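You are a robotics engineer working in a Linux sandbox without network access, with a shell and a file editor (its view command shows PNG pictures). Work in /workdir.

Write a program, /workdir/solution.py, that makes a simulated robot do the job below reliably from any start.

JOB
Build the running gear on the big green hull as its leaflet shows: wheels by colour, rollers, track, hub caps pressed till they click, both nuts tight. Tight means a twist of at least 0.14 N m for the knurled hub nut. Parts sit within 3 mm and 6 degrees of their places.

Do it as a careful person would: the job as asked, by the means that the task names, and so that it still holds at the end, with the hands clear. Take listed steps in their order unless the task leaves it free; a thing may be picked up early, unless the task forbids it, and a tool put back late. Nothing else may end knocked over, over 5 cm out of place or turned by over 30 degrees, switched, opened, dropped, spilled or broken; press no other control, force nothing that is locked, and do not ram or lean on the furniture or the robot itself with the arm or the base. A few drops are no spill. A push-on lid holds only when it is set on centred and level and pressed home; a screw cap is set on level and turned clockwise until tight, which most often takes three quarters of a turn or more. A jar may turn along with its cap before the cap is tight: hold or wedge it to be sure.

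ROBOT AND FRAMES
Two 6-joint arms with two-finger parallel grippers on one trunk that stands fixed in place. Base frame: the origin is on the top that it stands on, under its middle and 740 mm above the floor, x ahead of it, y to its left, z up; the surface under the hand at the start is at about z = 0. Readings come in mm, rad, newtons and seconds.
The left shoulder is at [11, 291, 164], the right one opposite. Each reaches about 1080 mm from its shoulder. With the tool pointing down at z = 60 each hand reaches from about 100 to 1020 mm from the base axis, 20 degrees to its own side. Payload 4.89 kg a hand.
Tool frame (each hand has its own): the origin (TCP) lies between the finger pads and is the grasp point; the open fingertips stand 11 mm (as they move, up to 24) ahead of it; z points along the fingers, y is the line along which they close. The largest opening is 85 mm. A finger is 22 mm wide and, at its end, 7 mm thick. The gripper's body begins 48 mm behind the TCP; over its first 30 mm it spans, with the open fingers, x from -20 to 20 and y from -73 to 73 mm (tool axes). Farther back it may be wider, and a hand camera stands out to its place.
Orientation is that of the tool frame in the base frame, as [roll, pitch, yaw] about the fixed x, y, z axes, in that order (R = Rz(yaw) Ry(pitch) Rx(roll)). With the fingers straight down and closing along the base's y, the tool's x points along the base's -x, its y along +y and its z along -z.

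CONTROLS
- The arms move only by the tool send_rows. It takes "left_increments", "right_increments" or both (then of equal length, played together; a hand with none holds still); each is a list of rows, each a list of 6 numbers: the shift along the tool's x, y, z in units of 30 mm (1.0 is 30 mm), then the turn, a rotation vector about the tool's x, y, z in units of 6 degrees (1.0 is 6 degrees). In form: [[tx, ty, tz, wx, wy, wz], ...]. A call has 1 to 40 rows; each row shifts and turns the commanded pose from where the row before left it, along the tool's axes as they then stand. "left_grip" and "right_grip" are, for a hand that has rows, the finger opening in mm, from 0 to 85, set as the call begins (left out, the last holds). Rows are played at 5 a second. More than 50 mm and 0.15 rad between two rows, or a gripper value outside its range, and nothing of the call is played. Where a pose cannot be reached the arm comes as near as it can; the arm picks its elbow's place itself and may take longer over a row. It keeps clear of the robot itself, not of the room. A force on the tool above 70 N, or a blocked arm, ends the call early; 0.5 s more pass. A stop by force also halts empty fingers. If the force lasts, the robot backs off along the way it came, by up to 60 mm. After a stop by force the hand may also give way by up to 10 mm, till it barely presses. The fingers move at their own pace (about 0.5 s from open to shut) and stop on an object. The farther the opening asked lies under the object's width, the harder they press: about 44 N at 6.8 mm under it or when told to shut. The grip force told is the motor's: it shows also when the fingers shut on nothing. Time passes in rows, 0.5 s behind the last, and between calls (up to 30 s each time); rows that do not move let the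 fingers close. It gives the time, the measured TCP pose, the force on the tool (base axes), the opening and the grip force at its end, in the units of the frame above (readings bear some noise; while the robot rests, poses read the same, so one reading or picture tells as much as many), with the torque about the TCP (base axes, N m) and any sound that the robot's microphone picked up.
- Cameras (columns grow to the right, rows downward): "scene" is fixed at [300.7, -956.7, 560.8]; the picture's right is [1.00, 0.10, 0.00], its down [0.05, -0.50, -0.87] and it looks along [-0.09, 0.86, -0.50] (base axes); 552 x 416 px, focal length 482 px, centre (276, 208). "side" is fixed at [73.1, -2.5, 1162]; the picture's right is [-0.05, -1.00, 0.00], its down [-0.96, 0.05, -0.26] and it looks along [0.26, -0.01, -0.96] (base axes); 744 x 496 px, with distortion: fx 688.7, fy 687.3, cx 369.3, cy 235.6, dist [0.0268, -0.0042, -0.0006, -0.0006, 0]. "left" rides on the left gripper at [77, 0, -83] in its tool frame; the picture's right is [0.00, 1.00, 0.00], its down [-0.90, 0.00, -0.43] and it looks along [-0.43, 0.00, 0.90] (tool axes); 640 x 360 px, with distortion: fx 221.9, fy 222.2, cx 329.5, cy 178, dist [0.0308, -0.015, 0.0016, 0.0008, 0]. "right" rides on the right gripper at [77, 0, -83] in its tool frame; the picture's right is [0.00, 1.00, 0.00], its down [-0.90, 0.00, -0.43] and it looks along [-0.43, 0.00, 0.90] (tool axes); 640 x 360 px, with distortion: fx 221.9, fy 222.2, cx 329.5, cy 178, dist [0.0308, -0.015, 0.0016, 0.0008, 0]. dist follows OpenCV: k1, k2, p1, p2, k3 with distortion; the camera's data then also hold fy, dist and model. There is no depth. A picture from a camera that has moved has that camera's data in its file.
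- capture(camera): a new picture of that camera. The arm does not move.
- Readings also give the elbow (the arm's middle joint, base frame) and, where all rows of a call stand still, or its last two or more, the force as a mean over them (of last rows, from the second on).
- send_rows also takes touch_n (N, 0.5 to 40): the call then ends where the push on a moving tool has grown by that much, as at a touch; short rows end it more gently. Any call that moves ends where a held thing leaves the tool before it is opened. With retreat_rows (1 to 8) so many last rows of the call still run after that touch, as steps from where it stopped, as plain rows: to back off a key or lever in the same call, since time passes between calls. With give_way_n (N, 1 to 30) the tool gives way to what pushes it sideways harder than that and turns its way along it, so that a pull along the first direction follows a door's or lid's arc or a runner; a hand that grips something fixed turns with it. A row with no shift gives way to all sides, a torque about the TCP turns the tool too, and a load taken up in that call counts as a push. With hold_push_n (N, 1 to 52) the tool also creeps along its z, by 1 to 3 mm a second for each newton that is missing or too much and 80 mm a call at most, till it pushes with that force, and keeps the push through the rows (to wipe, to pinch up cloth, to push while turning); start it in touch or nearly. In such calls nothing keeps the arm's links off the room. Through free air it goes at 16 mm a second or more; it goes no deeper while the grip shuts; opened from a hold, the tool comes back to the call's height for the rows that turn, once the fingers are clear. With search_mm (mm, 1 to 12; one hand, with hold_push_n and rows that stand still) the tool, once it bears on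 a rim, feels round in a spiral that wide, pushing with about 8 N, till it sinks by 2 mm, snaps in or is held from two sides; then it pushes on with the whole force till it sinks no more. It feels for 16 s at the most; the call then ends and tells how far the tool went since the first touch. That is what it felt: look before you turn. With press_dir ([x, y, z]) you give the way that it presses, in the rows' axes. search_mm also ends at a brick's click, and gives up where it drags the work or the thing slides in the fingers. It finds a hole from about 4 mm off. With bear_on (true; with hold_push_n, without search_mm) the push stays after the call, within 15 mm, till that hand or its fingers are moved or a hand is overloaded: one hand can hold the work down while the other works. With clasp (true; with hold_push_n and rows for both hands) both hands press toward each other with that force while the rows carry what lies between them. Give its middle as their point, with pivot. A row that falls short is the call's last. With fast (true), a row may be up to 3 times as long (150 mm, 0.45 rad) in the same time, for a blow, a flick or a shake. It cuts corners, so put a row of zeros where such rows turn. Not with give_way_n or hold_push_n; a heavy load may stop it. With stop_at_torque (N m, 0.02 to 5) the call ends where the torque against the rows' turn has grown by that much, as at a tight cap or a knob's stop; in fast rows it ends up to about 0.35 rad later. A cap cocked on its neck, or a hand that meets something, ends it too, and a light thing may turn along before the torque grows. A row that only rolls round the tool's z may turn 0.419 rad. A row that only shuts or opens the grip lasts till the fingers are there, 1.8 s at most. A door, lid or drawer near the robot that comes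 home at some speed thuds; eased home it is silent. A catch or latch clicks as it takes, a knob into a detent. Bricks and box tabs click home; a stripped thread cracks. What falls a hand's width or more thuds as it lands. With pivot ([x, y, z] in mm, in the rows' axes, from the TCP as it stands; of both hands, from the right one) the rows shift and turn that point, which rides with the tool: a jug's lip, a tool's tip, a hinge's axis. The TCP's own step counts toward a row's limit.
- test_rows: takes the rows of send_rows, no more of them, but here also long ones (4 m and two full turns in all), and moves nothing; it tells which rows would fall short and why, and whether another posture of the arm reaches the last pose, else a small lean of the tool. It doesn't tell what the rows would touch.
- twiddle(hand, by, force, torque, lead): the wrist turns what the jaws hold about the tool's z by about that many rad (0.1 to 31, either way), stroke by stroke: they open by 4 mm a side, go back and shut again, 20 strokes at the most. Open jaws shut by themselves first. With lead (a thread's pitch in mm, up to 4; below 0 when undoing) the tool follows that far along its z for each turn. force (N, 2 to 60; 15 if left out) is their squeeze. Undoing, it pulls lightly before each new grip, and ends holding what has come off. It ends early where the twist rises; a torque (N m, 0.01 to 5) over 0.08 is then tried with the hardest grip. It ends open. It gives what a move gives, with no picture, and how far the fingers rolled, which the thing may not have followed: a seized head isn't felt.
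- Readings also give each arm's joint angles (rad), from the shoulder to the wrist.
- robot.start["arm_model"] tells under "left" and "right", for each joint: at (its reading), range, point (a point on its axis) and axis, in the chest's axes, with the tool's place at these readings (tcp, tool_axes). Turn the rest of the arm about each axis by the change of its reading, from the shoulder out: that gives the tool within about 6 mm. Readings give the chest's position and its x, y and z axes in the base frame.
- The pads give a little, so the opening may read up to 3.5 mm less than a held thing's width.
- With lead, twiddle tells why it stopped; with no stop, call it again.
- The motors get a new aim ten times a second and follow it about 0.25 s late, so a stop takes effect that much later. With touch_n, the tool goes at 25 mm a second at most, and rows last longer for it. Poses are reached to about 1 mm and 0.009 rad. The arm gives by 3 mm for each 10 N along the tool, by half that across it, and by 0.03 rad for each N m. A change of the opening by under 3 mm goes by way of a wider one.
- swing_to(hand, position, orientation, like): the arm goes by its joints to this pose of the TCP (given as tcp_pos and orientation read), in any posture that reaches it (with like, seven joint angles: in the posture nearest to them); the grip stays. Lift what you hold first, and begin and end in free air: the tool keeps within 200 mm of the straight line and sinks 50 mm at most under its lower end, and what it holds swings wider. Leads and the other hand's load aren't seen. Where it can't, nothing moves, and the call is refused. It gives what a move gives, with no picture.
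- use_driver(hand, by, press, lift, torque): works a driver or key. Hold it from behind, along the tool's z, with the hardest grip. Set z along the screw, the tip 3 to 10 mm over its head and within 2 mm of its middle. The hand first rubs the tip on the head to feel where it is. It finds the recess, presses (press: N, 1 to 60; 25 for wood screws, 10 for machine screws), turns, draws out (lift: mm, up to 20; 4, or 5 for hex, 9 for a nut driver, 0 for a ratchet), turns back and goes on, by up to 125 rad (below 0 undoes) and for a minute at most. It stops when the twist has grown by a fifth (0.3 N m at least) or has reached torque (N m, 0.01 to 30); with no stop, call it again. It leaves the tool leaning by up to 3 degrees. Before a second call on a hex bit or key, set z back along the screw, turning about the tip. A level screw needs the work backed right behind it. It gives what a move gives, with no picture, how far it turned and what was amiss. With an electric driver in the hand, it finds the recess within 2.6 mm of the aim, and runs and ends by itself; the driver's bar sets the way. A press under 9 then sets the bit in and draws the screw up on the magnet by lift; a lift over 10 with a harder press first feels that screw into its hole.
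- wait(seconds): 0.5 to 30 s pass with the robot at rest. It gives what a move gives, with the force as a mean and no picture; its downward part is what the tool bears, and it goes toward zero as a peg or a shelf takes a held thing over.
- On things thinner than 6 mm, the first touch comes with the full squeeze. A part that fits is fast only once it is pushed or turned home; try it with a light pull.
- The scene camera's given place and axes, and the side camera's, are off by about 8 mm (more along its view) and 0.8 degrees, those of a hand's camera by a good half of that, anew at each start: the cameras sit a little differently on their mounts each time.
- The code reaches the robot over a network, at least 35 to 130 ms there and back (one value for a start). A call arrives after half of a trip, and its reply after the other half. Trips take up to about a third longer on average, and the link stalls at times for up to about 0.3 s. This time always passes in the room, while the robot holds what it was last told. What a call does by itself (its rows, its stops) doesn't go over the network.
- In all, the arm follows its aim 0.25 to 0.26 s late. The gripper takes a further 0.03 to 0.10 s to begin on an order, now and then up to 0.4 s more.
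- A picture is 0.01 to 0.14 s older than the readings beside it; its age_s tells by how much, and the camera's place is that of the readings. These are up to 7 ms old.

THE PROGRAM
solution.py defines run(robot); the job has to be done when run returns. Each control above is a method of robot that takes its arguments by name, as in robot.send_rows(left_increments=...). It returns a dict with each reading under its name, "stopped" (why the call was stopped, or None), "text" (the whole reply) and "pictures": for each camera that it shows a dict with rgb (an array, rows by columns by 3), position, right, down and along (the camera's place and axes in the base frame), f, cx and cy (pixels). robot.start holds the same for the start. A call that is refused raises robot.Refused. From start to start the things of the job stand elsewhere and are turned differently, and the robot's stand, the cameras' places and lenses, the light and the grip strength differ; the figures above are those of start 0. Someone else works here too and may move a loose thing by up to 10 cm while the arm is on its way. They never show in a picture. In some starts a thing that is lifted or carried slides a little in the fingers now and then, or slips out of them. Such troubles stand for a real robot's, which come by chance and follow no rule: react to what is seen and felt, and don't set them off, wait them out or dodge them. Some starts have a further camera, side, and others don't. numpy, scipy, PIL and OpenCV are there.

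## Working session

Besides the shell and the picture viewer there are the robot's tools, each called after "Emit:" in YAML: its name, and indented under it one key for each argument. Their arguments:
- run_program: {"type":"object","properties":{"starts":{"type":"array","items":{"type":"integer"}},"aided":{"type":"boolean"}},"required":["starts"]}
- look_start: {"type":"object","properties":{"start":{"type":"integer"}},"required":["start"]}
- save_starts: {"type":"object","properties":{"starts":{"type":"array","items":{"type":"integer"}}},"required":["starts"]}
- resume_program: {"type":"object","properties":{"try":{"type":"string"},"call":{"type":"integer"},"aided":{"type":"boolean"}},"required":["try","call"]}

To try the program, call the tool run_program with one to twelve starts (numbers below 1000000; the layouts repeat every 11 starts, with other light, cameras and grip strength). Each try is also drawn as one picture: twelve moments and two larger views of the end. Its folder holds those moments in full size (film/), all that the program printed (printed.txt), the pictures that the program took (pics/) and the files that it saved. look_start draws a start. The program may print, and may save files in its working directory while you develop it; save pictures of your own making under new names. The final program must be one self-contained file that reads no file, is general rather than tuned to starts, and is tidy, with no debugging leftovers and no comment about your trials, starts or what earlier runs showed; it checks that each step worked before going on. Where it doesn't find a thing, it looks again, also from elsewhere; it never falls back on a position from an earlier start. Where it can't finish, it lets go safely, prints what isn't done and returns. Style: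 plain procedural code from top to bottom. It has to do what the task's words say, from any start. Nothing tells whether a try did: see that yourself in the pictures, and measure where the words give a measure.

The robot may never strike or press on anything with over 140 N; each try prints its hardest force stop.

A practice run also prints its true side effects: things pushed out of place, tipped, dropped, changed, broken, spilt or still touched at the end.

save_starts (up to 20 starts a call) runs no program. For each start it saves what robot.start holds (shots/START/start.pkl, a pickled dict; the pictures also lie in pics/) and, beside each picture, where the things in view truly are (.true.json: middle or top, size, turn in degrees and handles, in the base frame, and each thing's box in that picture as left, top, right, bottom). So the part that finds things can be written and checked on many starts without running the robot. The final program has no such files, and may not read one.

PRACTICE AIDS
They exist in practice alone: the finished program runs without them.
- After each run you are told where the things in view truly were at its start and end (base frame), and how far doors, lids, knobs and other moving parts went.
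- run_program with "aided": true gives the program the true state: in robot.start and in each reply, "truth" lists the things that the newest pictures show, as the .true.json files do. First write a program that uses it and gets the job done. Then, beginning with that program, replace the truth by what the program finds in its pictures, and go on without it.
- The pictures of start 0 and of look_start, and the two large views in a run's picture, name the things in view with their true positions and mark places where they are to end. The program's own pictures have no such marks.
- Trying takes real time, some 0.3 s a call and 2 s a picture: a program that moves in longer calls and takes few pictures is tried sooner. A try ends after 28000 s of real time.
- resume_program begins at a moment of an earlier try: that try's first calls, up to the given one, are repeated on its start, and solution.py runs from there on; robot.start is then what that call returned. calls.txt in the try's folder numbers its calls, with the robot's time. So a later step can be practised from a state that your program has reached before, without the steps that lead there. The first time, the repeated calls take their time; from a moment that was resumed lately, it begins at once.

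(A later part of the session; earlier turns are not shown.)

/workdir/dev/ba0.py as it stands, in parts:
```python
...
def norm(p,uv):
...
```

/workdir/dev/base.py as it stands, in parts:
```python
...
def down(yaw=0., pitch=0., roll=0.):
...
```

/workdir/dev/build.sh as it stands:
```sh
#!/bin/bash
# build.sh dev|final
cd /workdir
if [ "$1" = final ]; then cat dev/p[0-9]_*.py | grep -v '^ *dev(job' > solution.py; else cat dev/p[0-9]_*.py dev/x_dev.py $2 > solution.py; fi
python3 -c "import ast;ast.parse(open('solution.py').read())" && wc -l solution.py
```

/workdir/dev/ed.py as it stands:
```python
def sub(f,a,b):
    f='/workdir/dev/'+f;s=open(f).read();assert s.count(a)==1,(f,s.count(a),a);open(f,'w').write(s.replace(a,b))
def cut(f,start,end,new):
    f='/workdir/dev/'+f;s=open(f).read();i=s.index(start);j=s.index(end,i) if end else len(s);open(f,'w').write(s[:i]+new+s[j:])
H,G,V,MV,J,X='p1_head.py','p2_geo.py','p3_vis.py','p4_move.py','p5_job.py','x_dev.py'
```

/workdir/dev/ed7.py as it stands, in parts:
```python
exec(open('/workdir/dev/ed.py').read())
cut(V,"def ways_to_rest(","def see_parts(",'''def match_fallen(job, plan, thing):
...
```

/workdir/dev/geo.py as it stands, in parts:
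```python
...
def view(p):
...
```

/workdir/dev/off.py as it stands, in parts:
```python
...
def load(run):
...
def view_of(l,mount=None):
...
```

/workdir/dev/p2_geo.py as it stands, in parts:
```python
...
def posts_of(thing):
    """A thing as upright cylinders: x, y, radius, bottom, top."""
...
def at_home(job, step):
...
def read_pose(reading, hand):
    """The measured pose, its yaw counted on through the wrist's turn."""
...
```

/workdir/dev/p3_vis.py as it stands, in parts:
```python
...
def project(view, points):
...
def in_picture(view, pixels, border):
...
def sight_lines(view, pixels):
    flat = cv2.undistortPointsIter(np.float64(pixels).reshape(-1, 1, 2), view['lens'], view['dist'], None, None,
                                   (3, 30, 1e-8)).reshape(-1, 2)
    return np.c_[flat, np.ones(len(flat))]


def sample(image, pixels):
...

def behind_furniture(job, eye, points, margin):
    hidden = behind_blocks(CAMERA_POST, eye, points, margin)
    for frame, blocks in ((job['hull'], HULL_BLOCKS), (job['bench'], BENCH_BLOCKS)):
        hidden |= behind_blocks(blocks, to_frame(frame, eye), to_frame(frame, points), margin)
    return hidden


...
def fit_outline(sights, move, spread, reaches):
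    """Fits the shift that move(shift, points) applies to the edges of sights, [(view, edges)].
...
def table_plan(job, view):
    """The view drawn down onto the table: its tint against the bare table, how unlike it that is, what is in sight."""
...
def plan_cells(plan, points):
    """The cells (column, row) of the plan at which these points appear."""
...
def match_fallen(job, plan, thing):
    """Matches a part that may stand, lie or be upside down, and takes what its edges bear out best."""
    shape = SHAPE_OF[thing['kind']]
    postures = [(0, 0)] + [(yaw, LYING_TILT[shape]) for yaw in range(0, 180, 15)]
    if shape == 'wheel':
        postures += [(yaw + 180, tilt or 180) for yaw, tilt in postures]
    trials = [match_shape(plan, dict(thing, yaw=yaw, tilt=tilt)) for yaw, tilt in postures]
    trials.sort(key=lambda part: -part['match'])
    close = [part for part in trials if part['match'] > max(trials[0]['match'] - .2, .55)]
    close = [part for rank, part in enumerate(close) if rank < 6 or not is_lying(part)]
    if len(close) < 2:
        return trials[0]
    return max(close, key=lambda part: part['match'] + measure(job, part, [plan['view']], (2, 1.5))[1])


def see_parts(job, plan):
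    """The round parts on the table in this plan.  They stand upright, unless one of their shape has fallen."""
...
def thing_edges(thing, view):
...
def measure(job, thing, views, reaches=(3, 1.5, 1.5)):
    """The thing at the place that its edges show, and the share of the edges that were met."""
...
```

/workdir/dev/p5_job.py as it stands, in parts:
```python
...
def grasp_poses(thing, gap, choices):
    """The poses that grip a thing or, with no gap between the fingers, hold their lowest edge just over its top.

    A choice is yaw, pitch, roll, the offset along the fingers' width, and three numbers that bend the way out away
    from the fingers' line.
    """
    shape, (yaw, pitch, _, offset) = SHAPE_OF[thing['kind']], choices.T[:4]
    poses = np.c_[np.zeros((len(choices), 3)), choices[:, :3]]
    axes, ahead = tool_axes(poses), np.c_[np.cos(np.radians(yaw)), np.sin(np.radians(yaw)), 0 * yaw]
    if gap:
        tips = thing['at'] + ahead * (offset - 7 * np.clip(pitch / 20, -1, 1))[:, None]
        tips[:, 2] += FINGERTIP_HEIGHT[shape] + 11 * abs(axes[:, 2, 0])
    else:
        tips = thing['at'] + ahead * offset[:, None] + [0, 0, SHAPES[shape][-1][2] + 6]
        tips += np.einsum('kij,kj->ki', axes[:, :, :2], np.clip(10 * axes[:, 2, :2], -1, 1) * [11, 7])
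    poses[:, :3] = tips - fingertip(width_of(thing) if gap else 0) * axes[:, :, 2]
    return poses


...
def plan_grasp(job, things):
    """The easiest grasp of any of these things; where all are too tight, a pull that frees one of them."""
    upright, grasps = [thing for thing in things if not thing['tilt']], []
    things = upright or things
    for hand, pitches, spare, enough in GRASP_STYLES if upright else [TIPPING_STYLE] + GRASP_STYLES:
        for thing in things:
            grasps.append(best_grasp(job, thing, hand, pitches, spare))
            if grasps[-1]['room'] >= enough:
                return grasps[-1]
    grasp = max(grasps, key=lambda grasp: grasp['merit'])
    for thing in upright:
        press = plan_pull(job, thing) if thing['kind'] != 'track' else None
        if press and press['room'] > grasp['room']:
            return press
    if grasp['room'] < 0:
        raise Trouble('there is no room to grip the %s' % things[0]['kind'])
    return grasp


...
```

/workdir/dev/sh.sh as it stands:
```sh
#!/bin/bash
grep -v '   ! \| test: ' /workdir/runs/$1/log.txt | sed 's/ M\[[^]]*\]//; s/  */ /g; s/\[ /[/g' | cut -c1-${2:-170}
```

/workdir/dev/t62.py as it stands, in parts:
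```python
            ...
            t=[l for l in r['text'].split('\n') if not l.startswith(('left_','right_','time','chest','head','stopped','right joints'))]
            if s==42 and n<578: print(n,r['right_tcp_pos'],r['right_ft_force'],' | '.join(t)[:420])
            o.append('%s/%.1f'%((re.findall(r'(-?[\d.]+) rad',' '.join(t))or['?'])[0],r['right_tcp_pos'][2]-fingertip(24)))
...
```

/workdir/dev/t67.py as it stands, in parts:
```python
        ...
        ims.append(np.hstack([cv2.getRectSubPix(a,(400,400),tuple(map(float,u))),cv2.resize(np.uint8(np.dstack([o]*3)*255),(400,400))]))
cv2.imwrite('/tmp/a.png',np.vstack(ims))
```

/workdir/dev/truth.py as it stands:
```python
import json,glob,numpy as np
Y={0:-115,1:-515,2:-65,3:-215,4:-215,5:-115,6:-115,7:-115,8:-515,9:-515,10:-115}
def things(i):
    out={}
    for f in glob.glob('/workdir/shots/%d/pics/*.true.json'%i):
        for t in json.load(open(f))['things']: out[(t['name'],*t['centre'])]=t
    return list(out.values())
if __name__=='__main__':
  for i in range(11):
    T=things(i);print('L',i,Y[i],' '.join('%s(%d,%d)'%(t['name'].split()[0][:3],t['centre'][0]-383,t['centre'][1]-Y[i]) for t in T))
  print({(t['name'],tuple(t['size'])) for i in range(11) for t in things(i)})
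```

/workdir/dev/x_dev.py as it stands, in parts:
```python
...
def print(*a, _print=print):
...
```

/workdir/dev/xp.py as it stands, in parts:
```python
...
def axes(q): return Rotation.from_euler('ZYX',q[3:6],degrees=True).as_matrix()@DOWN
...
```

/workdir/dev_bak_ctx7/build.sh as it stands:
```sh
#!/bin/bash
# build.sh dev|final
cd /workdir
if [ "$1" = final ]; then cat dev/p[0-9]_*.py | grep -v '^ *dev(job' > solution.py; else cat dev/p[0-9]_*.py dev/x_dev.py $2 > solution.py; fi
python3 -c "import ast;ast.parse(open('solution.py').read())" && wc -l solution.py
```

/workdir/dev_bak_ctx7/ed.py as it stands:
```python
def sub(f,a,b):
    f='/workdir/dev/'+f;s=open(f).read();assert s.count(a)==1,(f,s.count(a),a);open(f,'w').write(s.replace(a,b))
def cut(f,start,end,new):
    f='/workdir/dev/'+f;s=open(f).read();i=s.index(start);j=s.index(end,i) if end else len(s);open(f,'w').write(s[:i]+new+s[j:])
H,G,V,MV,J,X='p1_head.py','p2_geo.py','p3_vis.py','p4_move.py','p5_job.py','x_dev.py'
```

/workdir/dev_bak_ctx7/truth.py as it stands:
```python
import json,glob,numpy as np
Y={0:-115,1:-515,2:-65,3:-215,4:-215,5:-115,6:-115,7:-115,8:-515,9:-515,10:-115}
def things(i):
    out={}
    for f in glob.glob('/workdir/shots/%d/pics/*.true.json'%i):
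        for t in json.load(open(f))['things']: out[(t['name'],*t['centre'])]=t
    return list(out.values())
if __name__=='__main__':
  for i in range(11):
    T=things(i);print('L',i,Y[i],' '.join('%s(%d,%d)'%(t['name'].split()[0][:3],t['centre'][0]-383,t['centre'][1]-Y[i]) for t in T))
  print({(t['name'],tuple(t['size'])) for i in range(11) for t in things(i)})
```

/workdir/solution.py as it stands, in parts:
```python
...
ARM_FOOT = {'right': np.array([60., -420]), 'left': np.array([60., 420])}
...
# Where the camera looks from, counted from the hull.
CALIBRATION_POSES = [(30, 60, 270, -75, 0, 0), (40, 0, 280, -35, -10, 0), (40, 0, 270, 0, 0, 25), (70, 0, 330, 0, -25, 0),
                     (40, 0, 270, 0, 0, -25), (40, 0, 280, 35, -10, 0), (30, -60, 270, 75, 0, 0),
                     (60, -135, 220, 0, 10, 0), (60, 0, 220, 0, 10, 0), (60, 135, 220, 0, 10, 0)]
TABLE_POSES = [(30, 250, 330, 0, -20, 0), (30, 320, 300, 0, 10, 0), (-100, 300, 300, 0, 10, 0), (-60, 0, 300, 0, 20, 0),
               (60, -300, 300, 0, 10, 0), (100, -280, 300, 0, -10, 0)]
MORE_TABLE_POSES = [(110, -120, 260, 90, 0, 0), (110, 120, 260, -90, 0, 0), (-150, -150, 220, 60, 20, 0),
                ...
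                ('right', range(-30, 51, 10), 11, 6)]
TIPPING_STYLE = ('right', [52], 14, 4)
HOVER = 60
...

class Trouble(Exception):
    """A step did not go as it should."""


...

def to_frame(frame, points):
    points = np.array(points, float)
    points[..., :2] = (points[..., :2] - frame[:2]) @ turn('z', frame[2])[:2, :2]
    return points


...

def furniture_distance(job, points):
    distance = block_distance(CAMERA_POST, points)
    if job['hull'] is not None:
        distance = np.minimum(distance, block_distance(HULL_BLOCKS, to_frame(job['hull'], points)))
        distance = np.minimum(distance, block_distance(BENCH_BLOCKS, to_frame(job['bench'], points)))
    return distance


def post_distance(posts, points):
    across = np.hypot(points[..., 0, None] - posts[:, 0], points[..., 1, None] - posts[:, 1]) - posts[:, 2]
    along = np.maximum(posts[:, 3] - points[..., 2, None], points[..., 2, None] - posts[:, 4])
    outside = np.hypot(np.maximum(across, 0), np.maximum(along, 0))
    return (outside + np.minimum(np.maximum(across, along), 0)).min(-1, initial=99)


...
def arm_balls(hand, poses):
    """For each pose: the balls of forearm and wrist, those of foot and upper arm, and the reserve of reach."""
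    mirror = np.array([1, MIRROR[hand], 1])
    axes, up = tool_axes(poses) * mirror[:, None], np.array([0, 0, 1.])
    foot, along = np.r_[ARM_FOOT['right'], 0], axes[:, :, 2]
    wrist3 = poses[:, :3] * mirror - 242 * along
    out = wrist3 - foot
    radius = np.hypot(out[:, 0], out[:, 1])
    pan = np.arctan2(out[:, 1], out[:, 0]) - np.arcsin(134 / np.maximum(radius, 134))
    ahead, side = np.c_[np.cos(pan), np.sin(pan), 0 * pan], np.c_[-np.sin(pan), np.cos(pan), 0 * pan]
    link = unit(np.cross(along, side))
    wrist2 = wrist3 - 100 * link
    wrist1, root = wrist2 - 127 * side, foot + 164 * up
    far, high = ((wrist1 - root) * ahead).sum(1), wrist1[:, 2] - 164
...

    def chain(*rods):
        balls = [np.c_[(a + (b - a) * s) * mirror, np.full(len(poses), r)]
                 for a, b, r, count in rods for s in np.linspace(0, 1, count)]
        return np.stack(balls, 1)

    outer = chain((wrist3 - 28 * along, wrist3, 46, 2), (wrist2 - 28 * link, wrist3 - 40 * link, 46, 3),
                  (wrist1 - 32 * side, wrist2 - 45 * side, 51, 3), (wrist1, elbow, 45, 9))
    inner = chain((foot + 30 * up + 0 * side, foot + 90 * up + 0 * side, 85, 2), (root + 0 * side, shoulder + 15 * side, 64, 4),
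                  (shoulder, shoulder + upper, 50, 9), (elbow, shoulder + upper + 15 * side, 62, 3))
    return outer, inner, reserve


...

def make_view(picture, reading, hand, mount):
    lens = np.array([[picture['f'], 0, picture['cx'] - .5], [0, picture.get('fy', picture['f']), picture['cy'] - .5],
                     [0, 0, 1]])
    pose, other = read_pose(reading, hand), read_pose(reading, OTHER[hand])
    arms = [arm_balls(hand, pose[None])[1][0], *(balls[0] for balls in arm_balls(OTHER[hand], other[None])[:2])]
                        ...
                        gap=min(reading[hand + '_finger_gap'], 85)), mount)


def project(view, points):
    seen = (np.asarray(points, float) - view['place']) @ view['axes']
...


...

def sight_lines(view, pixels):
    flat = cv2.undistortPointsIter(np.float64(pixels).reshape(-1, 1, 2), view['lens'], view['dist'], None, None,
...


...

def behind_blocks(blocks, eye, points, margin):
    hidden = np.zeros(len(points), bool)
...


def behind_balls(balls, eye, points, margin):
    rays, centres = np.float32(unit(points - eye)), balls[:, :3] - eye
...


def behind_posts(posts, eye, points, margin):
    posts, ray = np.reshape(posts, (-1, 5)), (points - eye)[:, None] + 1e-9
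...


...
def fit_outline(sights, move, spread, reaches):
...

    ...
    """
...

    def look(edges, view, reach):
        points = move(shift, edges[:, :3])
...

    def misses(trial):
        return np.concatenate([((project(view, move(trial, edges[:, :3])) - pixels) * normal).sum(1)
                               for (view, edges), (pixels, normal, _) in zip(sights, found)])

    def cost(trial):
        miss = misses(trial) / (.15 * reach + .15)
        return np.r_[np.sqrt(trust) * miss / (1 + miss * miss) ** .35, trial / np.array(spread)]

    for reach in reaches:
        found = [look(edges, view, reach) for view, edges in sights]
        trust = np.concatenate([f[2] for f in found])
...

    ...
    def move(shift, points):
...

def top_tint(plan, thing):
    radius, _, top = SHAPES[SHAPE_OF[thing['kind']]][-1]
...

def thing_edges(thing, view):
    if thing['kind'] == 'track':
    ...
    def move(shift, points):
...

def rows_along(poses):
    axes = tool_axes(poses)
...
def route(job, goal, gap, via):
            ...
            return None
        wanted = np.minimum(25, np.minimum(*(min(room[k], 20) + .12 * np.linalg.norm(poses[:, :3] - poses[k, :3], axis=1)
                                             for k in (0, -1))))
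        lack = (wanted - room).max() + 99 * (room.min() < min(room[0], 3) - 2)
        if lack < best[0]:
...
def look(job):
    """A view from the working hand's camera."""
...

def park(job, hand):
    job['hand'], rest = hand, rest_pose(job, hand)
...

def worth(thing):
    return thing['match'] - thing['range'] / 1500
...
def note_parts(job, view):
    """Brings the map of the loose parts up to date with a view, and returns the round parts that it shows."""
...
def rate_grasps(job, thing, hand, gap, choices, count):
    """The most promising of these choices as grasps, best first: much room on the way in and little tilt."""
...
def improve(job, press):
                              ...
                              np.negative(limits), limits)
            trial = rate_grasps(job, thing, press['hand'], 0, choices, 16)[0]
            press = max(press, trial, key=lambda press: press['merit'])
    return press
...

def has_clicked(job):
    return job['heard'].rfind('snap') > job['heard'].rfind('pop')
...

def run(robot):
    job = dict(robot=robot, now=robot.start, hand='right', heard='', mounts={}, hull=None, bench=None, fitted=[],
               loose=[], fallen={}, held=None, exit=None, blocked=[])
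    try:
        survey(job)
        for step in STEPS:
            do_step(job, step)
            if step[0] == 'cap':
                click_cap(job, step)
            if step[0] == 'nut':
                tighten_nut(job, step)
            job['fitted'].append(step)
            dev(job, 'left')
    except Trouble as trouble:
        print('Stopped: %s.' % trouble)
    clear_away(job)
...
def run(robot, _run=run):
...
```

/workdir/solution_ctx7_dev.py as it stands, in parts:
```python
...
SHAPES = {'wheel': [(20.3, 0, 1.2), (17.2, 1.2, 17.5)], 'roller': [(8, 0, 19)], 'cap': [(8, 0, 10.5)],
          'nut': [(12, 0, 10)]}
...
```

```bash
cd /workdir; for s in 45 46 47 48 49 50 51 52 53 54 55 56; do echo "== $s $(grep -c thumb runs/020_start$s/log.txt) thumbs; $(grep -c ' put ' runs/020_start$s/log.txt) puts; $(grep -c pulled runs/020_start$s/log.txt) pulls"; grep '>>> Try\|>>> St\|>>> Wh' runs/020_start$s/log.txt | cut -c1-150; grep ' twiddle ' runs/020_start$s/log.txt | sed 's/.* z=\([-0-9.]*\) text=\(.\{0,12\}\).*/\1/' | tr '\n' ' '; echo; done; cat dev/t50.py; ls runs/020_start45 runs/020_start45/film
```

```text
== 45 0 thumbs; 0 puts; 1 pulls
>>> Trying again: the fingers did not close on the drive wheel.
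-4.53 -7.23 -2.23 -4.03 
== 46 0 thumbs; 1 puts; 0 pulls
-3.13 -5.43 -2.73 -5.63 
== 47 0 thumbs; 1 puts; 0 pulls
-2.23 -5.83 -6.03 -3.43 -5.93 -7.73 -5.33 
== 48 0 thumbs; 1 puts; 2 pulls
>>> Trying again: the fingers did not close on the drive wheel.
-3.13 -6.13 -2.53 -3.93 
== 49 0 thumbs; 1 puts; 1 pulls
-1.93 -3.83 -4.03 -6.23 
== 50 0 thumbs; 1 puts; 0 pulls
-1.63 -3.73 -3.83 -6.83 
== 51 0 thumbs; 1 puts; 1 pulls
-2.13 -4.93 -2.73 -6.03 
== 52 1 thumbs; 0 puts; 0 pulls
-2.23 -5.13 -2.83 -5.03 
== 53 0 thumbs; 0 puts; 0 pulls
>>> Trying again: the fingers did not close on the dark wheel.
-3.33 -4.23 -2.63 -5.63 
== 54 0 thumbs; 0 puts; 1 pulls
-2.43 -4.63 -2.43 -5.73 
== 55 0 thumbs; 1 puts; 4 pulls
-4.03 -6.83 -3.73 -4.93 
== 56 0 thumbs; 0 puts; 1 pulls
-2.93 -5.13 -1.63 -2.13 
import sys,pickle,glob,numpy as np,collections
exec(open('/workdir/dev/off.py').read());np.set_printoptions(precision=1)
C=collections.Counter()
for d in sorted(glob.glob('/workdir/runs/01[2-7]_*')):
    try: calls=pickle.load(open(d+'/calls.pkl','rb'))
    except Exception as e: continue
    if not calls: continue
    for n,name,k,r in calls:
        h=r.get('heard')
        if h:
            C[str(h)]+=1
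            if str(h) not in ('snap',):
                hh='left' if 'left_increments' in k or k.get('hand')=='left' else 'right'
                print(d[-11:],n,name,{a:b for a,b in k.items() if 'incr' not in a and 'dir' not in a and a!='pivot'},read_pose(r,hh)[:4],r[hh+'_finger_gap'],h)
print(C)
runs/020_start45:
calls.pkl
calls.txt
film
film.png
log.pkl
log.txt
pics
printed.txt
solution.py

runs/020_start45/film:
00_0s.png
01_35s.png
02_93s.png
03_117s.png
04_168s.png
05_234s.png
06_331s.png
07_456s.png
08_630s.png
09_770s.png
10_927s.png
11_1069s.png
```

```bash
cd /workdir; sed -i "s#runs/01\[2-7\]_\*#runs/'+sys.argv[1]+'_*#" dev/t50.py; python3 dev/t50.py 020 | cut -c1-170; cat > dev/t70.py <<'EOF'
exec(open('/workdir/dev/off.py').read());np.set_printoptions(precision=1)
ims=[]
for d in sorted(glob.glob('/workdir/runs/%s_*'%sys.argv[1])):
    row=[];o=''
    for l in load(d):
        if l['tag']=='left' and l['job']['fitted'][-1][0]=='nut':
            v=view_of(l); job=l['job']; th=at_home(job,job['fitted'][-1]); best=[]
            for dz in (0,1.5,3,4.5):
                t=dict(th,at=th['at']+[0,0,dz]); e=thing_edges(t,v)
                s,share=fit_outline([(v,e)],lambda s,p:p+s,[.3,.3,1.5],(2,1.5,1.5)); best.append((round(share,2),round(t['at'][2]+s[2],1)))
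            o+=' %s'%(max(best),)
            u=project(v,th['at']+[0,0,5]); row.append(cv2.resize(cv2.getRectSubPix(v['rgb'][:,:,::-1].copy(),(70,70),tuple(map(float,u)))[::-1,::-1],(175,175),interpolation=2))
    print(d[-7:],o.replace('np.float64','')); ims+=row
ims+=[ims[0]*0]*(-len(ims)%6)
cv2.imwrite('/tmp/a.png',np.vstack([np.hstack(ims[k:k+6]) for k in range(0,len(ims),6)]))
EOF
python3 dev/t70.py 020; for s in 45 48 53; do grep -B2 -A1 'did not close' runs/020_start$s/log.txt | cut -c1-190; done
```

```text
020_start52 373 send_rows {'right_grip': 24.1} [ 382.2 -387.6  197.6   -0.9] 23.7 pop
Counter({'snap': 73, 'pop': 1})
start45  ((0.78), (174.1)) ((0.8), (175.4))
start46  ((0.86), (171.1)) ((0.49), (173.2))
start47  ((0.83), (173.1)) ((0.51), (173.0))
start48  ((0.81), (171.7)) ((0.59), (171.5))
start49  ((0.96), (172.3)) ((0.57), (171.2))
start50  ((0.9), (172.8)) ((0.43), (175.2))
start51  ((0.86), (172.9)) ((0.61), (171.7))
start52  ((0.74), (174.2)) ((0.51), (174.6))
start53  ((0.84), (173.2)) ((0.7), (174.0))
start54  ((0.75), (172.6)) ((0.91), (171.4))
start55  ((0.83), (172.2)) ((0.49), (173.7))
start56  ((0.81), (171.9)) ((0.78), (172.6))
c204 t291 7  left F[-0.5, -0.2, 0.1] M[-0.04, 0.0, 0.0] g42.1  
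c204 t291 7  plan F[-0.5, -0.2, 0.1] M[-0.04, 0.0, 0.0] g42.1 kind=drive at=[424.3 -99.3] ch=[0. 0. 0. 0. 0.] tilt=0 room=13.00 len=60 hand=r 
>>> Trying again: the fingers did not close on the drive wheel.
c213 t305 7  trouble F[-0.2, -0.9, 0.6] M[-0.01, 0.02, 0.02] g52.9  
c228 t305 7  left F[-1.0, -0.3, 0.1] M[0.01, 0.0, 0.01] g41.9  
c228 t305 7  plan F[-1.0, -0.3, 0.1] M[0.01, 0.0, 0.01] g41.9 kind=drive at=[575.4 177.1] ch=[-10. -20.   0.   0.   0.] tilt=0 room=11.10 len=60 hand=r 
>>> Trying again: the fingers did not close on the drive wheel.
c242 t335 7  trouble F[-0.4, 0.3, 0.1] M[0.0, 0.03, 0.01] g47.9  
c57 t53 0  plan F[-0.9, -0.3, 0.0] M[-0.02, 0.01, -0.02] g85.4 kind=dark  at=[ 503.8 -231.8] ch=[0. 0. 0. 0. 0.] tilt=0 room=12.62 len=72 hand=r 
>>> Trying again: the fingers did not close on the dark wheel.
c66 t93 0  trouble F[0.0, -0.3, 0.4] M[0.0, 0.0, 0.0] g52.3  
```

View /tmp/a.png

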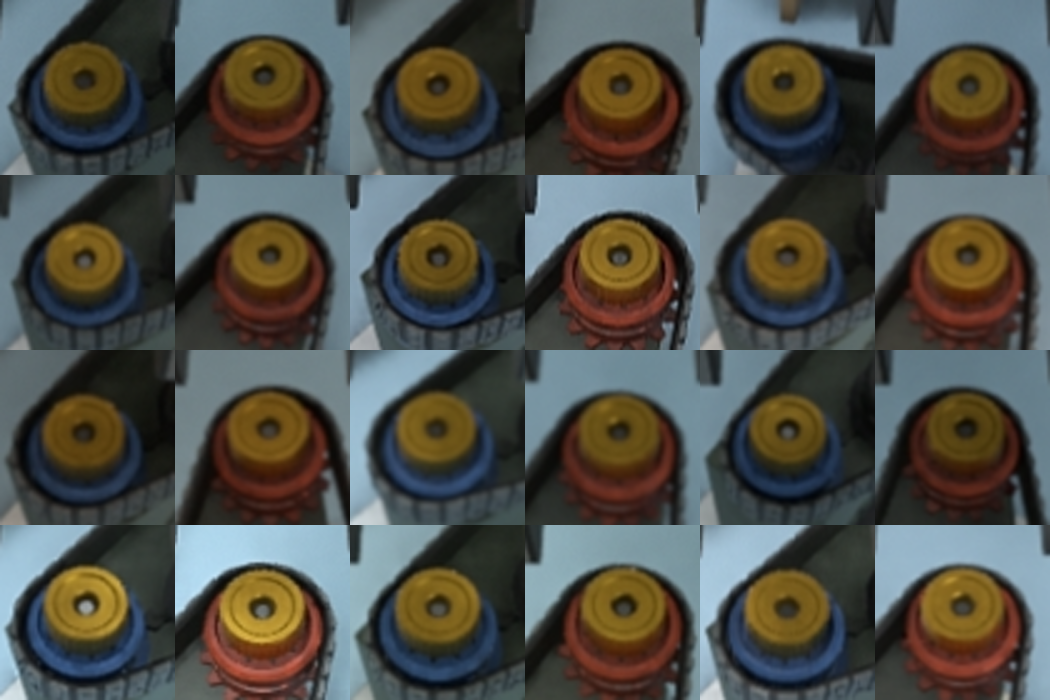

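```bash
cd /workdir; cat > dev/t71.py <<'EOF'
exec(open('/workdir/dev/off.py').read());np.set_printoptions(precision=1)
import re
for s in (45,56):
    for n,name,k,r in pickle.load(open('/workdir/runs/020_start%d/calls.pkl'%s,'rb')):
        if name=='twiddle': print(s,n,k['torque'],r['stopped'],'|',r['text'][:420].replace('\n',' ').split('time')[0])
ims=[]
for s,a,b in ((45,209,213),(48,238,242),(53,62,66)):
    for n,name,k,r in pickle.load(open('/workdir/runs/020_start%d/calls.pkl'%s,'rb')):
        if a<=n<=b: print(s,n,name,k.get('right_grip'),read_pose(r,'right'),r['right_finger_gap'],r['right_grasp_force'],r['right_ft_force'],str(r['stopped'])[:50])
    L=load('/workdir/runs/020_start%d'%s); ls=[l for l in L if l['n']<=b+1][-2:]
    print([(l['n'],l['tag']) for l in ls]); ims.append(np.hstack([l['pic']['rgb'][::-1,::-1,::-1] for l in ls]))
cv2.imwrite('/tmp/a.png',np.vstack(ims))
EOF
python3 dev/t71.py
```

```text
45 492 0.19 None | 
45 493 0.19 the twist at the wrist rose to the torque asked for | 
45 545 0.19 None | 
45 546 0.19 the twist at the wrist rose to the torque asked for | 
56 507 0.19 None | 
56 508 0.19 the twist at the wrist rose to the torque asked for | 
56 553 0.19 None | 
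56 554 0.19 the twist at the wrist rose to the torque asked for | 
45 209 send_rows None [ 424.  -100.8   89.3   -0.     0.1    0.1] 52.3 0.1 [1.0, -0.2, 0.0] None
45 210 send_rows None [ 425.1 -100.7   28.8    0.1   -0.3    0. ] 52.3 0.0 [0.1, -0.2, 0.8] None
45 211 send_rows None [ 424.3 -100.5   29.7    0.1    0.2    0.1] 52.3 0.1 [0.3, -1.1, -0.1] None
45 212 send_rows 0.0 [ 424.3 -100.5   29.7    0.1    0.2    0.1] 0.0 28.4 [0.0, 0.7, -0.4] None
45 213 send_rows 52.4 [ 424.3 -100.5   29.7    0.1    0.2    0.1] 52.9 0.0 [-0.2, -0.9, 0.6] None
[(208, 'confirm'), (214, 'trouble')]
48 238 send_rows None [574.5 177.1  31.8  -9.9 -20.2  -0.3] 47.9 0.1 [-0.8, 0.1, -0.2] None
48 239 send_rows None [574.4 178.3  31.6 -10.  -20.    0.2] 47.9 0.0 [-0.7, -0.4, -0.1] None
48 240 send_rows None [574.4 177.3  31.8 -10.  -20.    0.2] 47.9 0.1 [-0.4, -0.1, 1.0] None
48 241 send_rows 0.0 [574.4 177.3  31.7  -9.9 -20.2  -0.3] 0.1 34.0 [0.2, 0.0, -0.7] None
48 242 send_rows 48.4 [574.4 177.3  31.7  -9.9 -20.2  -0.3] 47.9 0.1 [-0.4, 0.3, 0.1] None
[(234, 'confirm'), (243, 'trouble')]
53 63 send_rows None [ 504.4 -232.4   89.4   -0.    -0.1   -0.2] 52.1 0.0 [-0.6, -0.7, 0.7] None
53 64 send_rows None [ 504.7 -232.5   30.3   -0.    -0.1   -0.2] 52.1 0.1 [-0.1, 0.0, 0.2] None
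53 65 send_rows 0.0 [ 504.7 -232.5   30.2   -0.    -0.1   -0.2] 0.1 18.4 [-0.2, 0.1, 0.3] None
53 66 send_rows 52.4 [ 504.7 -232.5   30.2   -0.    -0.1   -0.2] 52.3 0.1 [0.0, -0.3, 0.4] None
[(62, 'confirm'), (67, 'trouble')]
```

View /tmp/a.png

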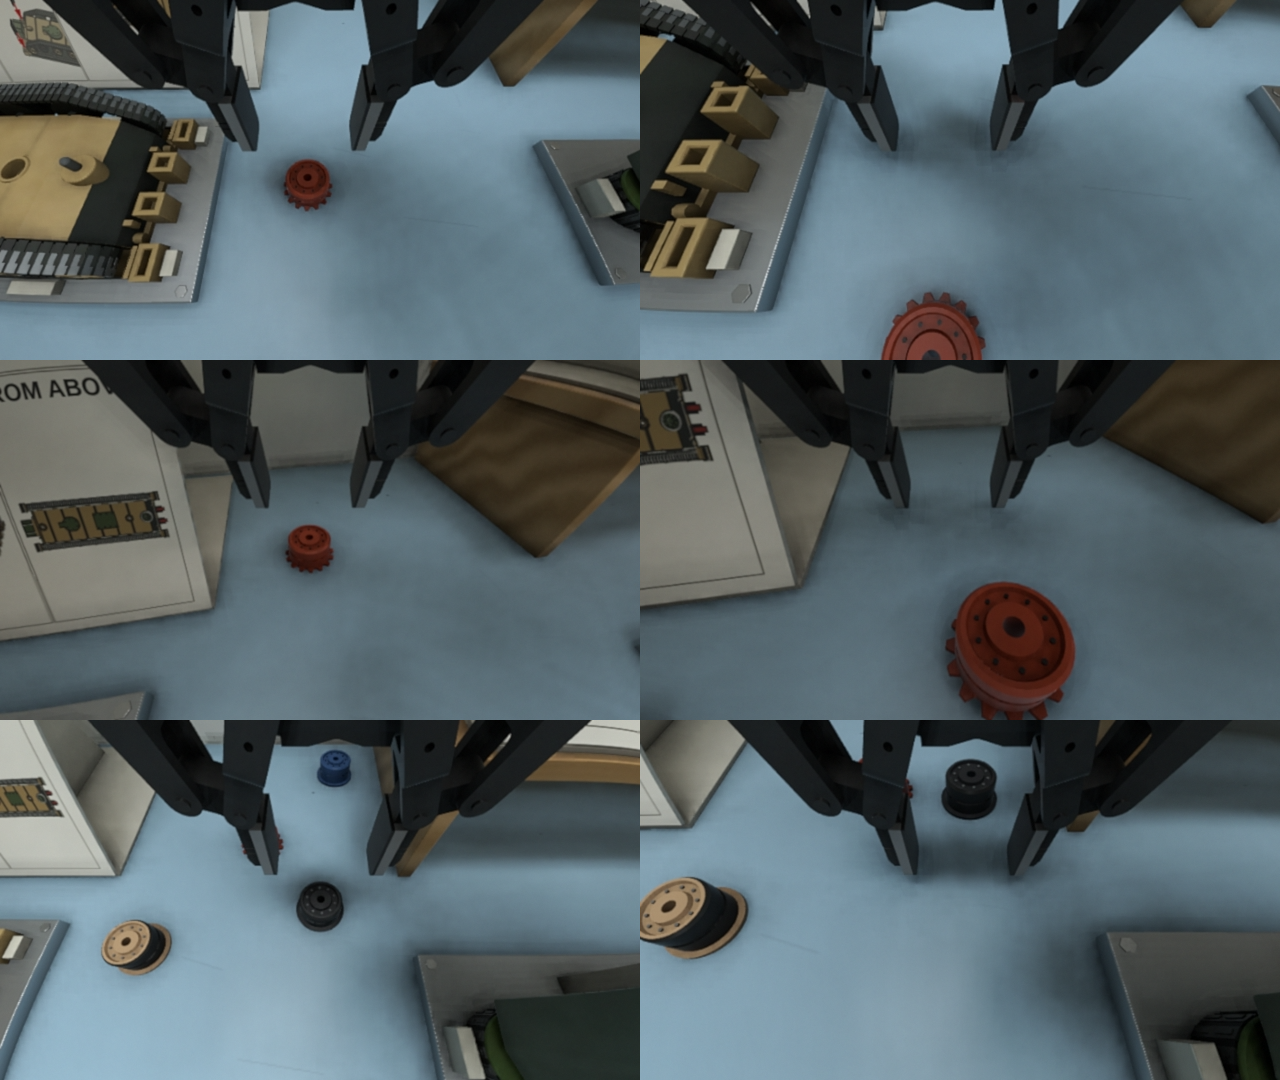

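```bash
cd /workdir; rm -rf dev_bak_ctx8; mkdir dev_bak_ctx8; cp dev/p*.py dev/x_dev.py dev_bak_ctx8/; dev/build.sh final; awk 'length>120{print FILENAME": "FNR": "length}' dev/p*.py; cat > dev/lint.py <<'EOF'
import ast,builtins,re
src=open('/workdir/solution.py').read(); tree=ast.parse(src)
top={}
for n in tree.body:
    if isinstance(n,(ast.FunctionDef,ast.ClassDef)): top[n.name]=n
    elif isinstance(n,ast.Assign):
        for t in ast.walk(n):
            if isinstance(t,ast.Name) and isinstance(t.ctx,ast.Store) and t.id.isupper(): top[t.id]=n
loads=[n.id for n in ast.walk(tree) if isinstance(n,ast.Name) and isinstance(n.ctx,ast.Load)]
print('unused top',[k for k in top if k not in loads])
nodoc=[]
for f in tree.body:
    if isinstance(f,ast.FunctionDef):
        st={n.id for n in ast.walk(f) if isinstance(n,ast.Name) and isinstance(n.ctx,ast.Store)}|{a.arg for g in ast.walk(f) if isinstance(g,ast.arguments) for a in g.args+[x for x in (g.vararg,g.kwarg) if x]}|{g.name for g in ast.walk(f) if isinstance(g,ast.FunctionDef) and g is not f}|{h.name for h in ast.walk(f) if isinstance(h,ast.ExceptHandler)}
        ld={n.id for n in ast.walk(f) if isinstance(n,ast.Name) and isinstance(n.ctx,ast.Load)}
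        if st-ld-{'_',None}: print(f.name,'unused',st-ld-{'_',None})
        und=ld-st-set(top)-set(dir(builtins))-{'np','cv2','least_squares','Rotation'}
        if und: print(f.name,'undefined',und)
        if st&set(top): print(f.name,'shadows',st&set(top))
        if not ast.get_docstring(f) and f.end_lineno-f.lineno>2: nodoc.append(f.name)
print('no doc',nodoc); print(len(src.splitlines()),'lines')
EOF
python3 dev/lint.py
```

```text
1715 solution.py
dev/p1_head.py: 63: 122
dev/p2_geo.py: 187: 128
dev/p4_move.py: 112: 121
unused top ['run']
fit_outline shadows {'look'}
no doc ['to_frame', 'furniture_distance', 'post_distance', 'make_view', 'project', 'sight_lines', 'behind_blocks', 'behind_balls', 'behind_posts', 'behind_furniture', 'top_tint', 'thing_edges', 'rows_along', 'park', 'run']
1715 lines
```

```bash
cd /workdir; cat > /tmp/e.py <<'EOF'
exec(open('/workdir/dev/ed.py').read())
def doc(f,head,text): sub(f,head+"\n",head+'\n    """'+text+'"""\n')
doc(G,"def to_frame(frame, points):","Points given in the base frame, in a frame (x, y, yaw) on the table.")
doc(G,"def furniture_distance(job, points):","Signed distance of points to the hull, the things round it and the camera's post.")
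doc(G,"def post_distance(posts, points):","Signed distance of points to the nearest of the upright cylinders.")
doc(V,"def make_view(picture, reading, hand, mount):","A hand camera's picture with its lens, its place and the robot's body as it stood.")
doc(V,"def project(view, points):","The pixels at which points of the base frame appear.")
doc(V,"def sight_lines(view, pixels):","The directions of these pixels in the camera's axes.")
doc(V,"def behind_blocks(blocks, eye, points, margin):","Which points the blocks hide from the eye.")
doc(V,"def behind_balls(balls, eye, points, margin):","Which points the balls hide from the eye.")
doc(V,"def behind_posts(posts, eye, points, margin):","Which points the upright cylinders hide from the eye.")
doc(V,"def top_tint(plan, thing):","The tint of a round part's upper side against the bare table.")
doc(V,"def thing_edges(thing, view):","Points and directions along the edges that a part should show in a view.")
doc(MV,"def rows_along(poses):","The rows of send_rows that lead through these poses.")
doc(MV,"def park(job, hand):","Takes an arm to its resting place.")
doc(J,"def run(robot):","Surveys the table, follows the leaflet's steps in their order and takes the hands away.")
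doc(J,"def has_clicked(job):","Whether the cap was heard to snap on, and not to spring off since.")
doc(J,"def worth(thing):","How much a sighting counts: a good match, seen from near by.")
sub(V,"    def look(edges, view, reach):","    def search(edges, view, reach):")
sub(V,"found = [look(edges, view, reach)","found = [search(edges, view, reach)")
s=open('/workdir/dev/'+V).read(); s=s.replace('trials','fits').replace('def misses(trial)','def misses(guess)').replace('move(trial,','move(guess,').replace('def cost(trial)','def cost(guess)').replace('misses(trial)','misses(guess)').replace('trial / np.array','guess / np.array'); open('/workdir/dev/'+V,'w').write(s)
sub(J,"""            trial = rate_grasps(job, thing, press['hand'], 0, choices, 16)[0]
            press = max(press, trial, key""","""            varied = rate_grasps(job, thing, press['hand'], 0, choices, 16)[0]
            press = max(press, varied, key""")
cut(H,"CALIBRATION_POSES =","TABLE_POSES = [(30, 250","""CALIBRATION_POSES = [(30, 60, 270, -75, 0, 0), (40, 0, 280, -35, -10, 0), (40, 0, 270, 0, 0, 25),
                     (70, 0, 330, 0, -25, 0), (40, 0, 270, 0, 0, -25), (40, 0, 280, 35, -10, 0),
                     (30, -60, 270, 75, 0, 0), (60, -135, 220, 0, 10, 0), (60, 0, 220, 0, 10, 0),
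                     (60, 135, 220, 0, 10, 0)]
""")
cut(H,"TIPPING_STYLE =","class Trouble","""# The grip for a fallen part: leaning so far that the hand can tip it by a quarter turn and still set it down.
TIPPING_STYLE = ('right', [52], 14, 4)

HOVER = 60  # distance from a grip at which the part is checked once more
FRONT_LANE = -90  # x in the hull's frame along which parts are carried
RELEASE = 8  # how much wider the fingers open to let go
SLIDE = 10  # how far a part may shift in the fingers
NUT_YAW = 130  # the hand's yaw before it turns a nut on
NUT_STARTED = 177.5  # height of a nut's foot once it has taken the thread
NUT_TORQUES = (.19, .19, .19, .18, .17, .16, .16)  # N m asked for in each round of tightening; .14 is tight


""")
sub(G,"""    inner = chain((foot + 30 * up + 0 * side, foot + 90 * up + 0 * side, 85, 2), (root + 0 * side, shoulder + 15 * side, 64, 4),
""","""    inner = chain((foot + 30 * up, foot + 90 * up, 85, 2), (root, shoulder + 15 * side, 64, 4),
""")
sub(G,"""    foot, along = np.r_[ARM_FOOT['right'], 0], axes[:, :, 2]
""","""    foot, along = np.tile(np.r_[ARM_FOOT['right'], 0], (len(poses), 1)), axes[:, :, 2]
""")
sub(MV,"""        wanted = np.minimum(25, np.minimum(*(min(room[k], 20) + .12 * np.linalg.norm(poses[:, :3] - poses[k, :3], axis=1)
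                                             for k in (0, -1))))
""","""        ends = [min(room[k], 20) + .12 * np.linalg.norm(poses[:, :3] - poses[k, :3], axis=1) for k in (0, -1)]
        wanted = np.minimum(25, np.minimum(*ends))
""")
sub(J,"""    job = dict(robot=robot, now=robot.start, hand='right', heard='', mounts={}, hull=None, bench=None, fitted=[],
               loose=[], fallen={}, held=None, exit=None, blocked=[])
""","""    job = dict(robot=robot,
               now=robot.start,  # the latest readings
               heard='',  # the sounds since the last cap was set on
               hand='right',  # the working hand
               mounts={},  # the correction of each calibrated camera
               hull=None,  # the hull's frame as last measured
               bench=None,  # its frame at the survey, by which the things round it are placed
               loose=[],  # the parts seen on the table
               fallen={},  # for each shape, the kind of part that may have fallen over
               fitted=[],  # the steps that are done
               held=None,  # the part in the fingers, with the tool's pose in its frame
               exit=None,  # the pose that leads out of a narrow place
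               blocked=[])  # grips that could not be reached
""")
EOF
python3 /tmp/e.py; dev/build.sh final; python3 dev/lint.py; awk 'length>120{print FILENAME": "FNR": "length}' solution.py; grep -n -i 'trial\|debug\|dev\b\|start [0-9]\|open(' solution.py
cat > dev/t72.py <<'EOF'
exec(open('/workdir/dev/off.py').read())
old={}; exec(''.join(open(f).read() for f in sorted(glob.glob('/workdir/dev_bak_ctx8/p[0-9]_*.py'))),old)
P=np.random.default_rng(0).uniform([100,-700,30,-180,-50,-20],[600,300,400,180,50,20],(200,6))
for h in ('left','right'): print([abs(a-b).max() for a,b in zip(arm_balls(h,P),old['arm_balls'](h,P))])
EOF
python3 dev/t72.py
cat > dev/t73.py <<'EOF'
exec(open('/workdir/dev/off.py').read());np.set_printoptions(precision=0)
import traceback; cv2.setNumThreads(1)
for s in sys.argv[1:]:
    L=load('/workdir/runs/020_start'+s); first=[l for l in L if l['job']['loose']][0]; job0=first['job']
    job=dict(job0,loose=[],fallen={'wheel':'tan wheel','cap':'cap','nut':'nut','roller':'roller'}); t0=time.time()
    for l in [l for l in L if l['tag']=='calibration_tour' and l['hand']=='right'][-8:]:
        try: note_parts(job,view_of(l,job0['mounts']['right']))
        except Exception: traceback.print_exc()
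    print(s,len(job0['loose']),len(job['loose']),'%.0fs'%(time.time()-t0))
    for t in job['loose']:
        m=[o for o in job0['loose'] if np.linalg.norm(o['at']-t['at'])<12]
        if t['tilt'] or not m or m[0]['kind']!=t['kind']: print('   ',t['kind'],t['tilt'],t['at'][:2],'m%.2f r%.0f'%(t['match'],t['range']),[o['kind'] for o in m])
EOF
(python3 dev/t73.py 45 46 47 48 > /tmp/o1 2>&1 &  python3 dev/t73.py 50 52 53 55 >/tmp/o2 2>&1; wait); cat /tmp/o1 /tmp/o2
```

```text
1745 solution.py
unused top ['run']
no doc ['behind_furniture']
1745 lines
[np.float64(0.0), np.float64(0.0), np.float64(0.0)]
[np.float64(0.0), np.float64(0.0), np.float64(0.0)]
45 21 21 73s
    roller 90 [ 258. -699.] m0.58 r463 ['roller']
    tan wheel 180 [153. -95.] m0.77 r420 ['tan wheel']
    cap 90 [ 152. -725.] m0.69 r473 ['cap']
    cap 90 [  97. -769.] m0.67 r511 ['cap']
    cap 90 [ 156. -632.] m0.65 r439 ['cap']
    cap 90 [ 239. -743.] m0.68 r426 ['cap']
46 20 21 83s
    roller 90 [266. 123.] m0.61 r379 []
    dark wheel 180 [428. 208.] m0.79 r392 ['dark wheel']
    cap 90 [ 192. -409.] m0.66 r540 ['cap']
    cap 90 [ 233. -283.] m0.69 r422 ['cap']
    cap 90 [ 379. -312.] m0.63 r391 ['cap']
    nut 90 [ 384. -355.] m0.68 r364 ['nut']
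47 20 20 94s
    roller 90 [ 502. -600.] m0.79 r515 ['roller']
    cap 90 [ 257. -313.] m0.78 r357 ['cap']
    cap 90 [ 369. -548.] m0.65 r401 ['cap']
48 20 21 70s
    cap 90 [ 278. -456.] m0.85 r412 ['cap']
    tan wheel 102 [470. 125.] m0.92 r390 ['tan wheel']
    roller 90 [ 253. -388.] m0.62 r461 []
    cap 90 [ 165. -389.] m0.67 r458 ['cap']
    cap 90 [ 120. -532.] m0.60 r541 ['cap']
    cap 90 [ 347. -493.] m0.64 r401 ['cap']
50 20 20 72s
    cap 90 [ 370. -365.] m0.66 r480 ['cap']
    cap 90 [ 171. -256.] m0.64 r436 ['cap']
    cap 90 [ 227. -314.] m0.68 r433 ['cap']
    cap 90 [ 249. -398.] m0.68 r414 ['cap']
52 20 20 75s
    cap 90 [ 283. -735.] m0.88 r399 ['cap']
    tan wheel 102 [ 415. -153.] m0.90 r391 ['tan wheel']
    tan wheel 180 [ 228. -165.] m0.77 r415 ['tan wheel']
    cap 90 [ 198. -735.] m0.66 r468 ['cap']
    cap 90 [ 195. -846.] m0.65 r529 ['cap']
    cap 90 [ 126. -778.] m0.64 r506 ['cap']
    cap 90 [ 201. -800.] m0.62 r501 ['cap']
53 20 20 91s
    cap 90 [ 323. -802.] m0.85 r432 ['cap']
    tan wheel 180 [ 131. -181.] m0.78 r411 ['tan wheel']
    cap 90 [ 149. -714.] m0.67 r473 ['cap']
    cap 90 [ 106. -842.] m0.66 r552 ['cap']
55 20 20 76s
    nut 90 [ 507. -338.] m0.92 r399 ['nut']
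    cap 90 [ 312. -358.] m0.85 r398 ['cap']
    cap 90 [ 271. -399.] m0.83 r433 ['cap']
    tan wheel 102 [430. 230.] m0.93 r375 ['tan wheel']
    idler 180 [441. 159.] m0.75 r397 ['idler']
    green wheel 180 [142. 128.] m0.73 r398 ['green wheel']
    cap 90 [ 181. -340.] m0.64 r468 ['cap']
    cap 90 [ 231. -378.] m0.69 r419 ['cap']
    cap 90 [ 345. -389.] m0.62 r391 ['cap']
```

```bash
cd /workdir; cat > /tmp/e.py <<'EOF'
exec(open('/workdir/dev/ed.py').read())
sub(V,"def behind_furniture(job, eye, points, margin):\n",'def behind_furniture(job, eye, points, margin):\n    """Which points the hull, the things round it or the camera\'s post hide from the eye."""\n')
sub(J,"[0, 0, SHAPES[shape][-1][2] + 6]","[0, 0, posts_of(thing)[-1][4] + 6]")
sub(J,"""    for thing in upright:
        press = plan_pull""","""    for thing in things:
        press = plan_pull""")
sub(V,'''    """Matches a part that may stand, lie or be upside down, and takes what its edges bear out best."""
''','''    """Matches a part that may stand, lie or be upside down.  From afar, where they look alike, upright goes first."""
''')
sub(V,"""    if len(close) < 2:
        return fits[0]
    return max(close, key=lambda part: part['match'] + measure(job, part, [plan['view']], (2, 1.5))[1])
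""","""
    def merit(part):
        share = measure(job, part, [plan['view']], (2, 1.5))[1]
        return part['match'] + share + (0 if part['tilt'] else max(part['range'] - 200, 0) / 700)

    return max(close, key=merit) if len(close) > 1 else fits[0]
""")
EOF
python3 /tmp/e.py
cat > dev/t74.py <<'EOF'
exec(open('/workdir/dev/off.py').read());np.set_printoptions(precision=0)
cv2.setNumThreads(1)
KEY={'road':'wheel','idle':'wheel','toot':'wheel','retu':'roller','hub ':'cap'}
for run in sys.argv[1:]:
  c=0
  for l in load('/workdir/runs/'+run):
    if not l['truth'] or not l['job']['mounts'] or l['job']['held']: continue
    v=view_of(l); job=l['job']
    T=[t for t in l['truth'] if t['name'][:4] in KEY and t['tilt']>20 and 240<np.linalg.norm(t['centre']-v['place'])<520 and t['centre'][2]>0 and in_picture(v,project(v,np.array(t['centre'])),15)]
    if not T or c>=7: continue
    c+=1; job['fallen']={KEY[t['name'][:4]]:'tan wheel' if KEY[t['name'][:4]]=='wheel' else KEY[t['name'][:4]] for t in T}
    plan=table_plan(job,v)
    if plan is None: continue
    parts=see_parts(job,plan)
    for t in T:
        free=sample(plan['free'],plan_cells(plan,np.array([t['centre']],float))[None])[0,0]
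        if free>.9: print(run[2:],l['n'],t['name'][:4],t['tilt'],'r%.0f'%np.linalg.norm(t['centre']-v['place']),[(p['kind'],p['tilt'],round(float(p['match']),2)) for p in parts if np.linalg.norm(p['at'][:2]-t['centre'][:2])<15])
EOF
( (python3 dev/t73.py 48 52 55; python3 dev/t74.py 019_start1) > /tmp/o1 2>&1 &  python3 dev/t74.py 018_start0 018_start2 018_start5 018_start6 >/tmp/o2 2>&1; wait); cat /tmp/o1; sort -k3,4 /tmp/o2 | cut -d' ' -f3- | head -70
```

```text
48 20 21 66s
    roller 90 [ 253. -388.] m0.62 r461 []
52 20 20 60s
55 20 20 80s
9_start1 428 road 180 r317 [('tan wheel', 180, 0.85)]
hub  90 r318 [('cap', 0, 0.76)]
hub  90 r318 [('cap', 0, 0.74)]
idle 180 r317 [('idler', 180, 0.96)]
idle 180 r317 [('idler', 180, 0.96)]
idle 180 r321 [('idler', 180, 0.87)]
retu 90 r314 [('roller', 90, 0.93)]
retu 90 r314 [('roller', 90, 0.94)]
retu 90 r322 [('roller', 90, 0.94)]
retu 90 r322 [('roller', 90, 0.94)]
retu 90 r319 [('roller', 90, 0.94)]
retu 90 r355 [('roller', 90, 0.91)]
retu 90 r355 [('roller', 90, 0.91)]
retu 90 r356 [('roller', 90, 0.91)]
retu 90 r418 [('roller', 90, 0.87)]
retu 90 r356 [('roller', 90, 0.91)]
retu 90 r418 [('roller', 90, 0.86)]
retu 90 r356 [('roller', 90, 0.91)]
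retu 90 r418 [('roller', 90, 0.87)]
retu 90 r356 [('roller', 90, 0.91)]
retu 90 r418 [('roller', 90, 0.87)]
retu 90 r356 [('roller', 90, 0.91)]
retu 90 r418 [('roller', 90, 0.87)]
retu 90 r308 [('roller', 90, 0.95)]
retu 90 r308 [('roller', 90, 0.94)]
retu 90 r325 [('roller', 90, 0.93)]
retu 90 r325 [('roller', 90, 0.93)]
retu 90 r317 [('roller', 90, 0.86)]
retu 90 r317 [('roller', 90, 0.86)]
retu 90 r312 [('roller', 90, 0.93)]
road 102 r316 [('tan wheel', 102, 0.76)]
road 180 r313 [('tan wheel', 180, 0.81)]
road 180 r314 [('green wheel', 180, 0.94)]
road 180 r314 [('green wheel', 180, 0.95)]
road 180 r318 [('dark wheel', 180, 0.77)]
road 180 r440 [('green wheel', 180, 0.67)]
road 180 r318 [('dark wheel', 180, 0.76)]
road 180 r440 [('green wheel', 180, 0.69)]
road 180 r363 [('dark wheel', 180, 0.86)]
road 180 r307 [('green wheel', 180, 0.94)]
road 180 r307 [('green wheel', 180, 0.93)]
road 180 r345 [('green wheel', 180, 0.85)]
road 180 r345 [('green wheel', 180, 0.85)]
road 180 r312 [('green wheel', 180, 0.93)]
```

```bash
cd /workdir; dev/build.sh final; python3 dev/lint.py; awk 'length>120{print FILENAME": "FNR": "length}' solution.py; cp solution.py final_v1.py
```

```text
1749 solution.py
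unused top ['run']
no doc []
1749 lines
```

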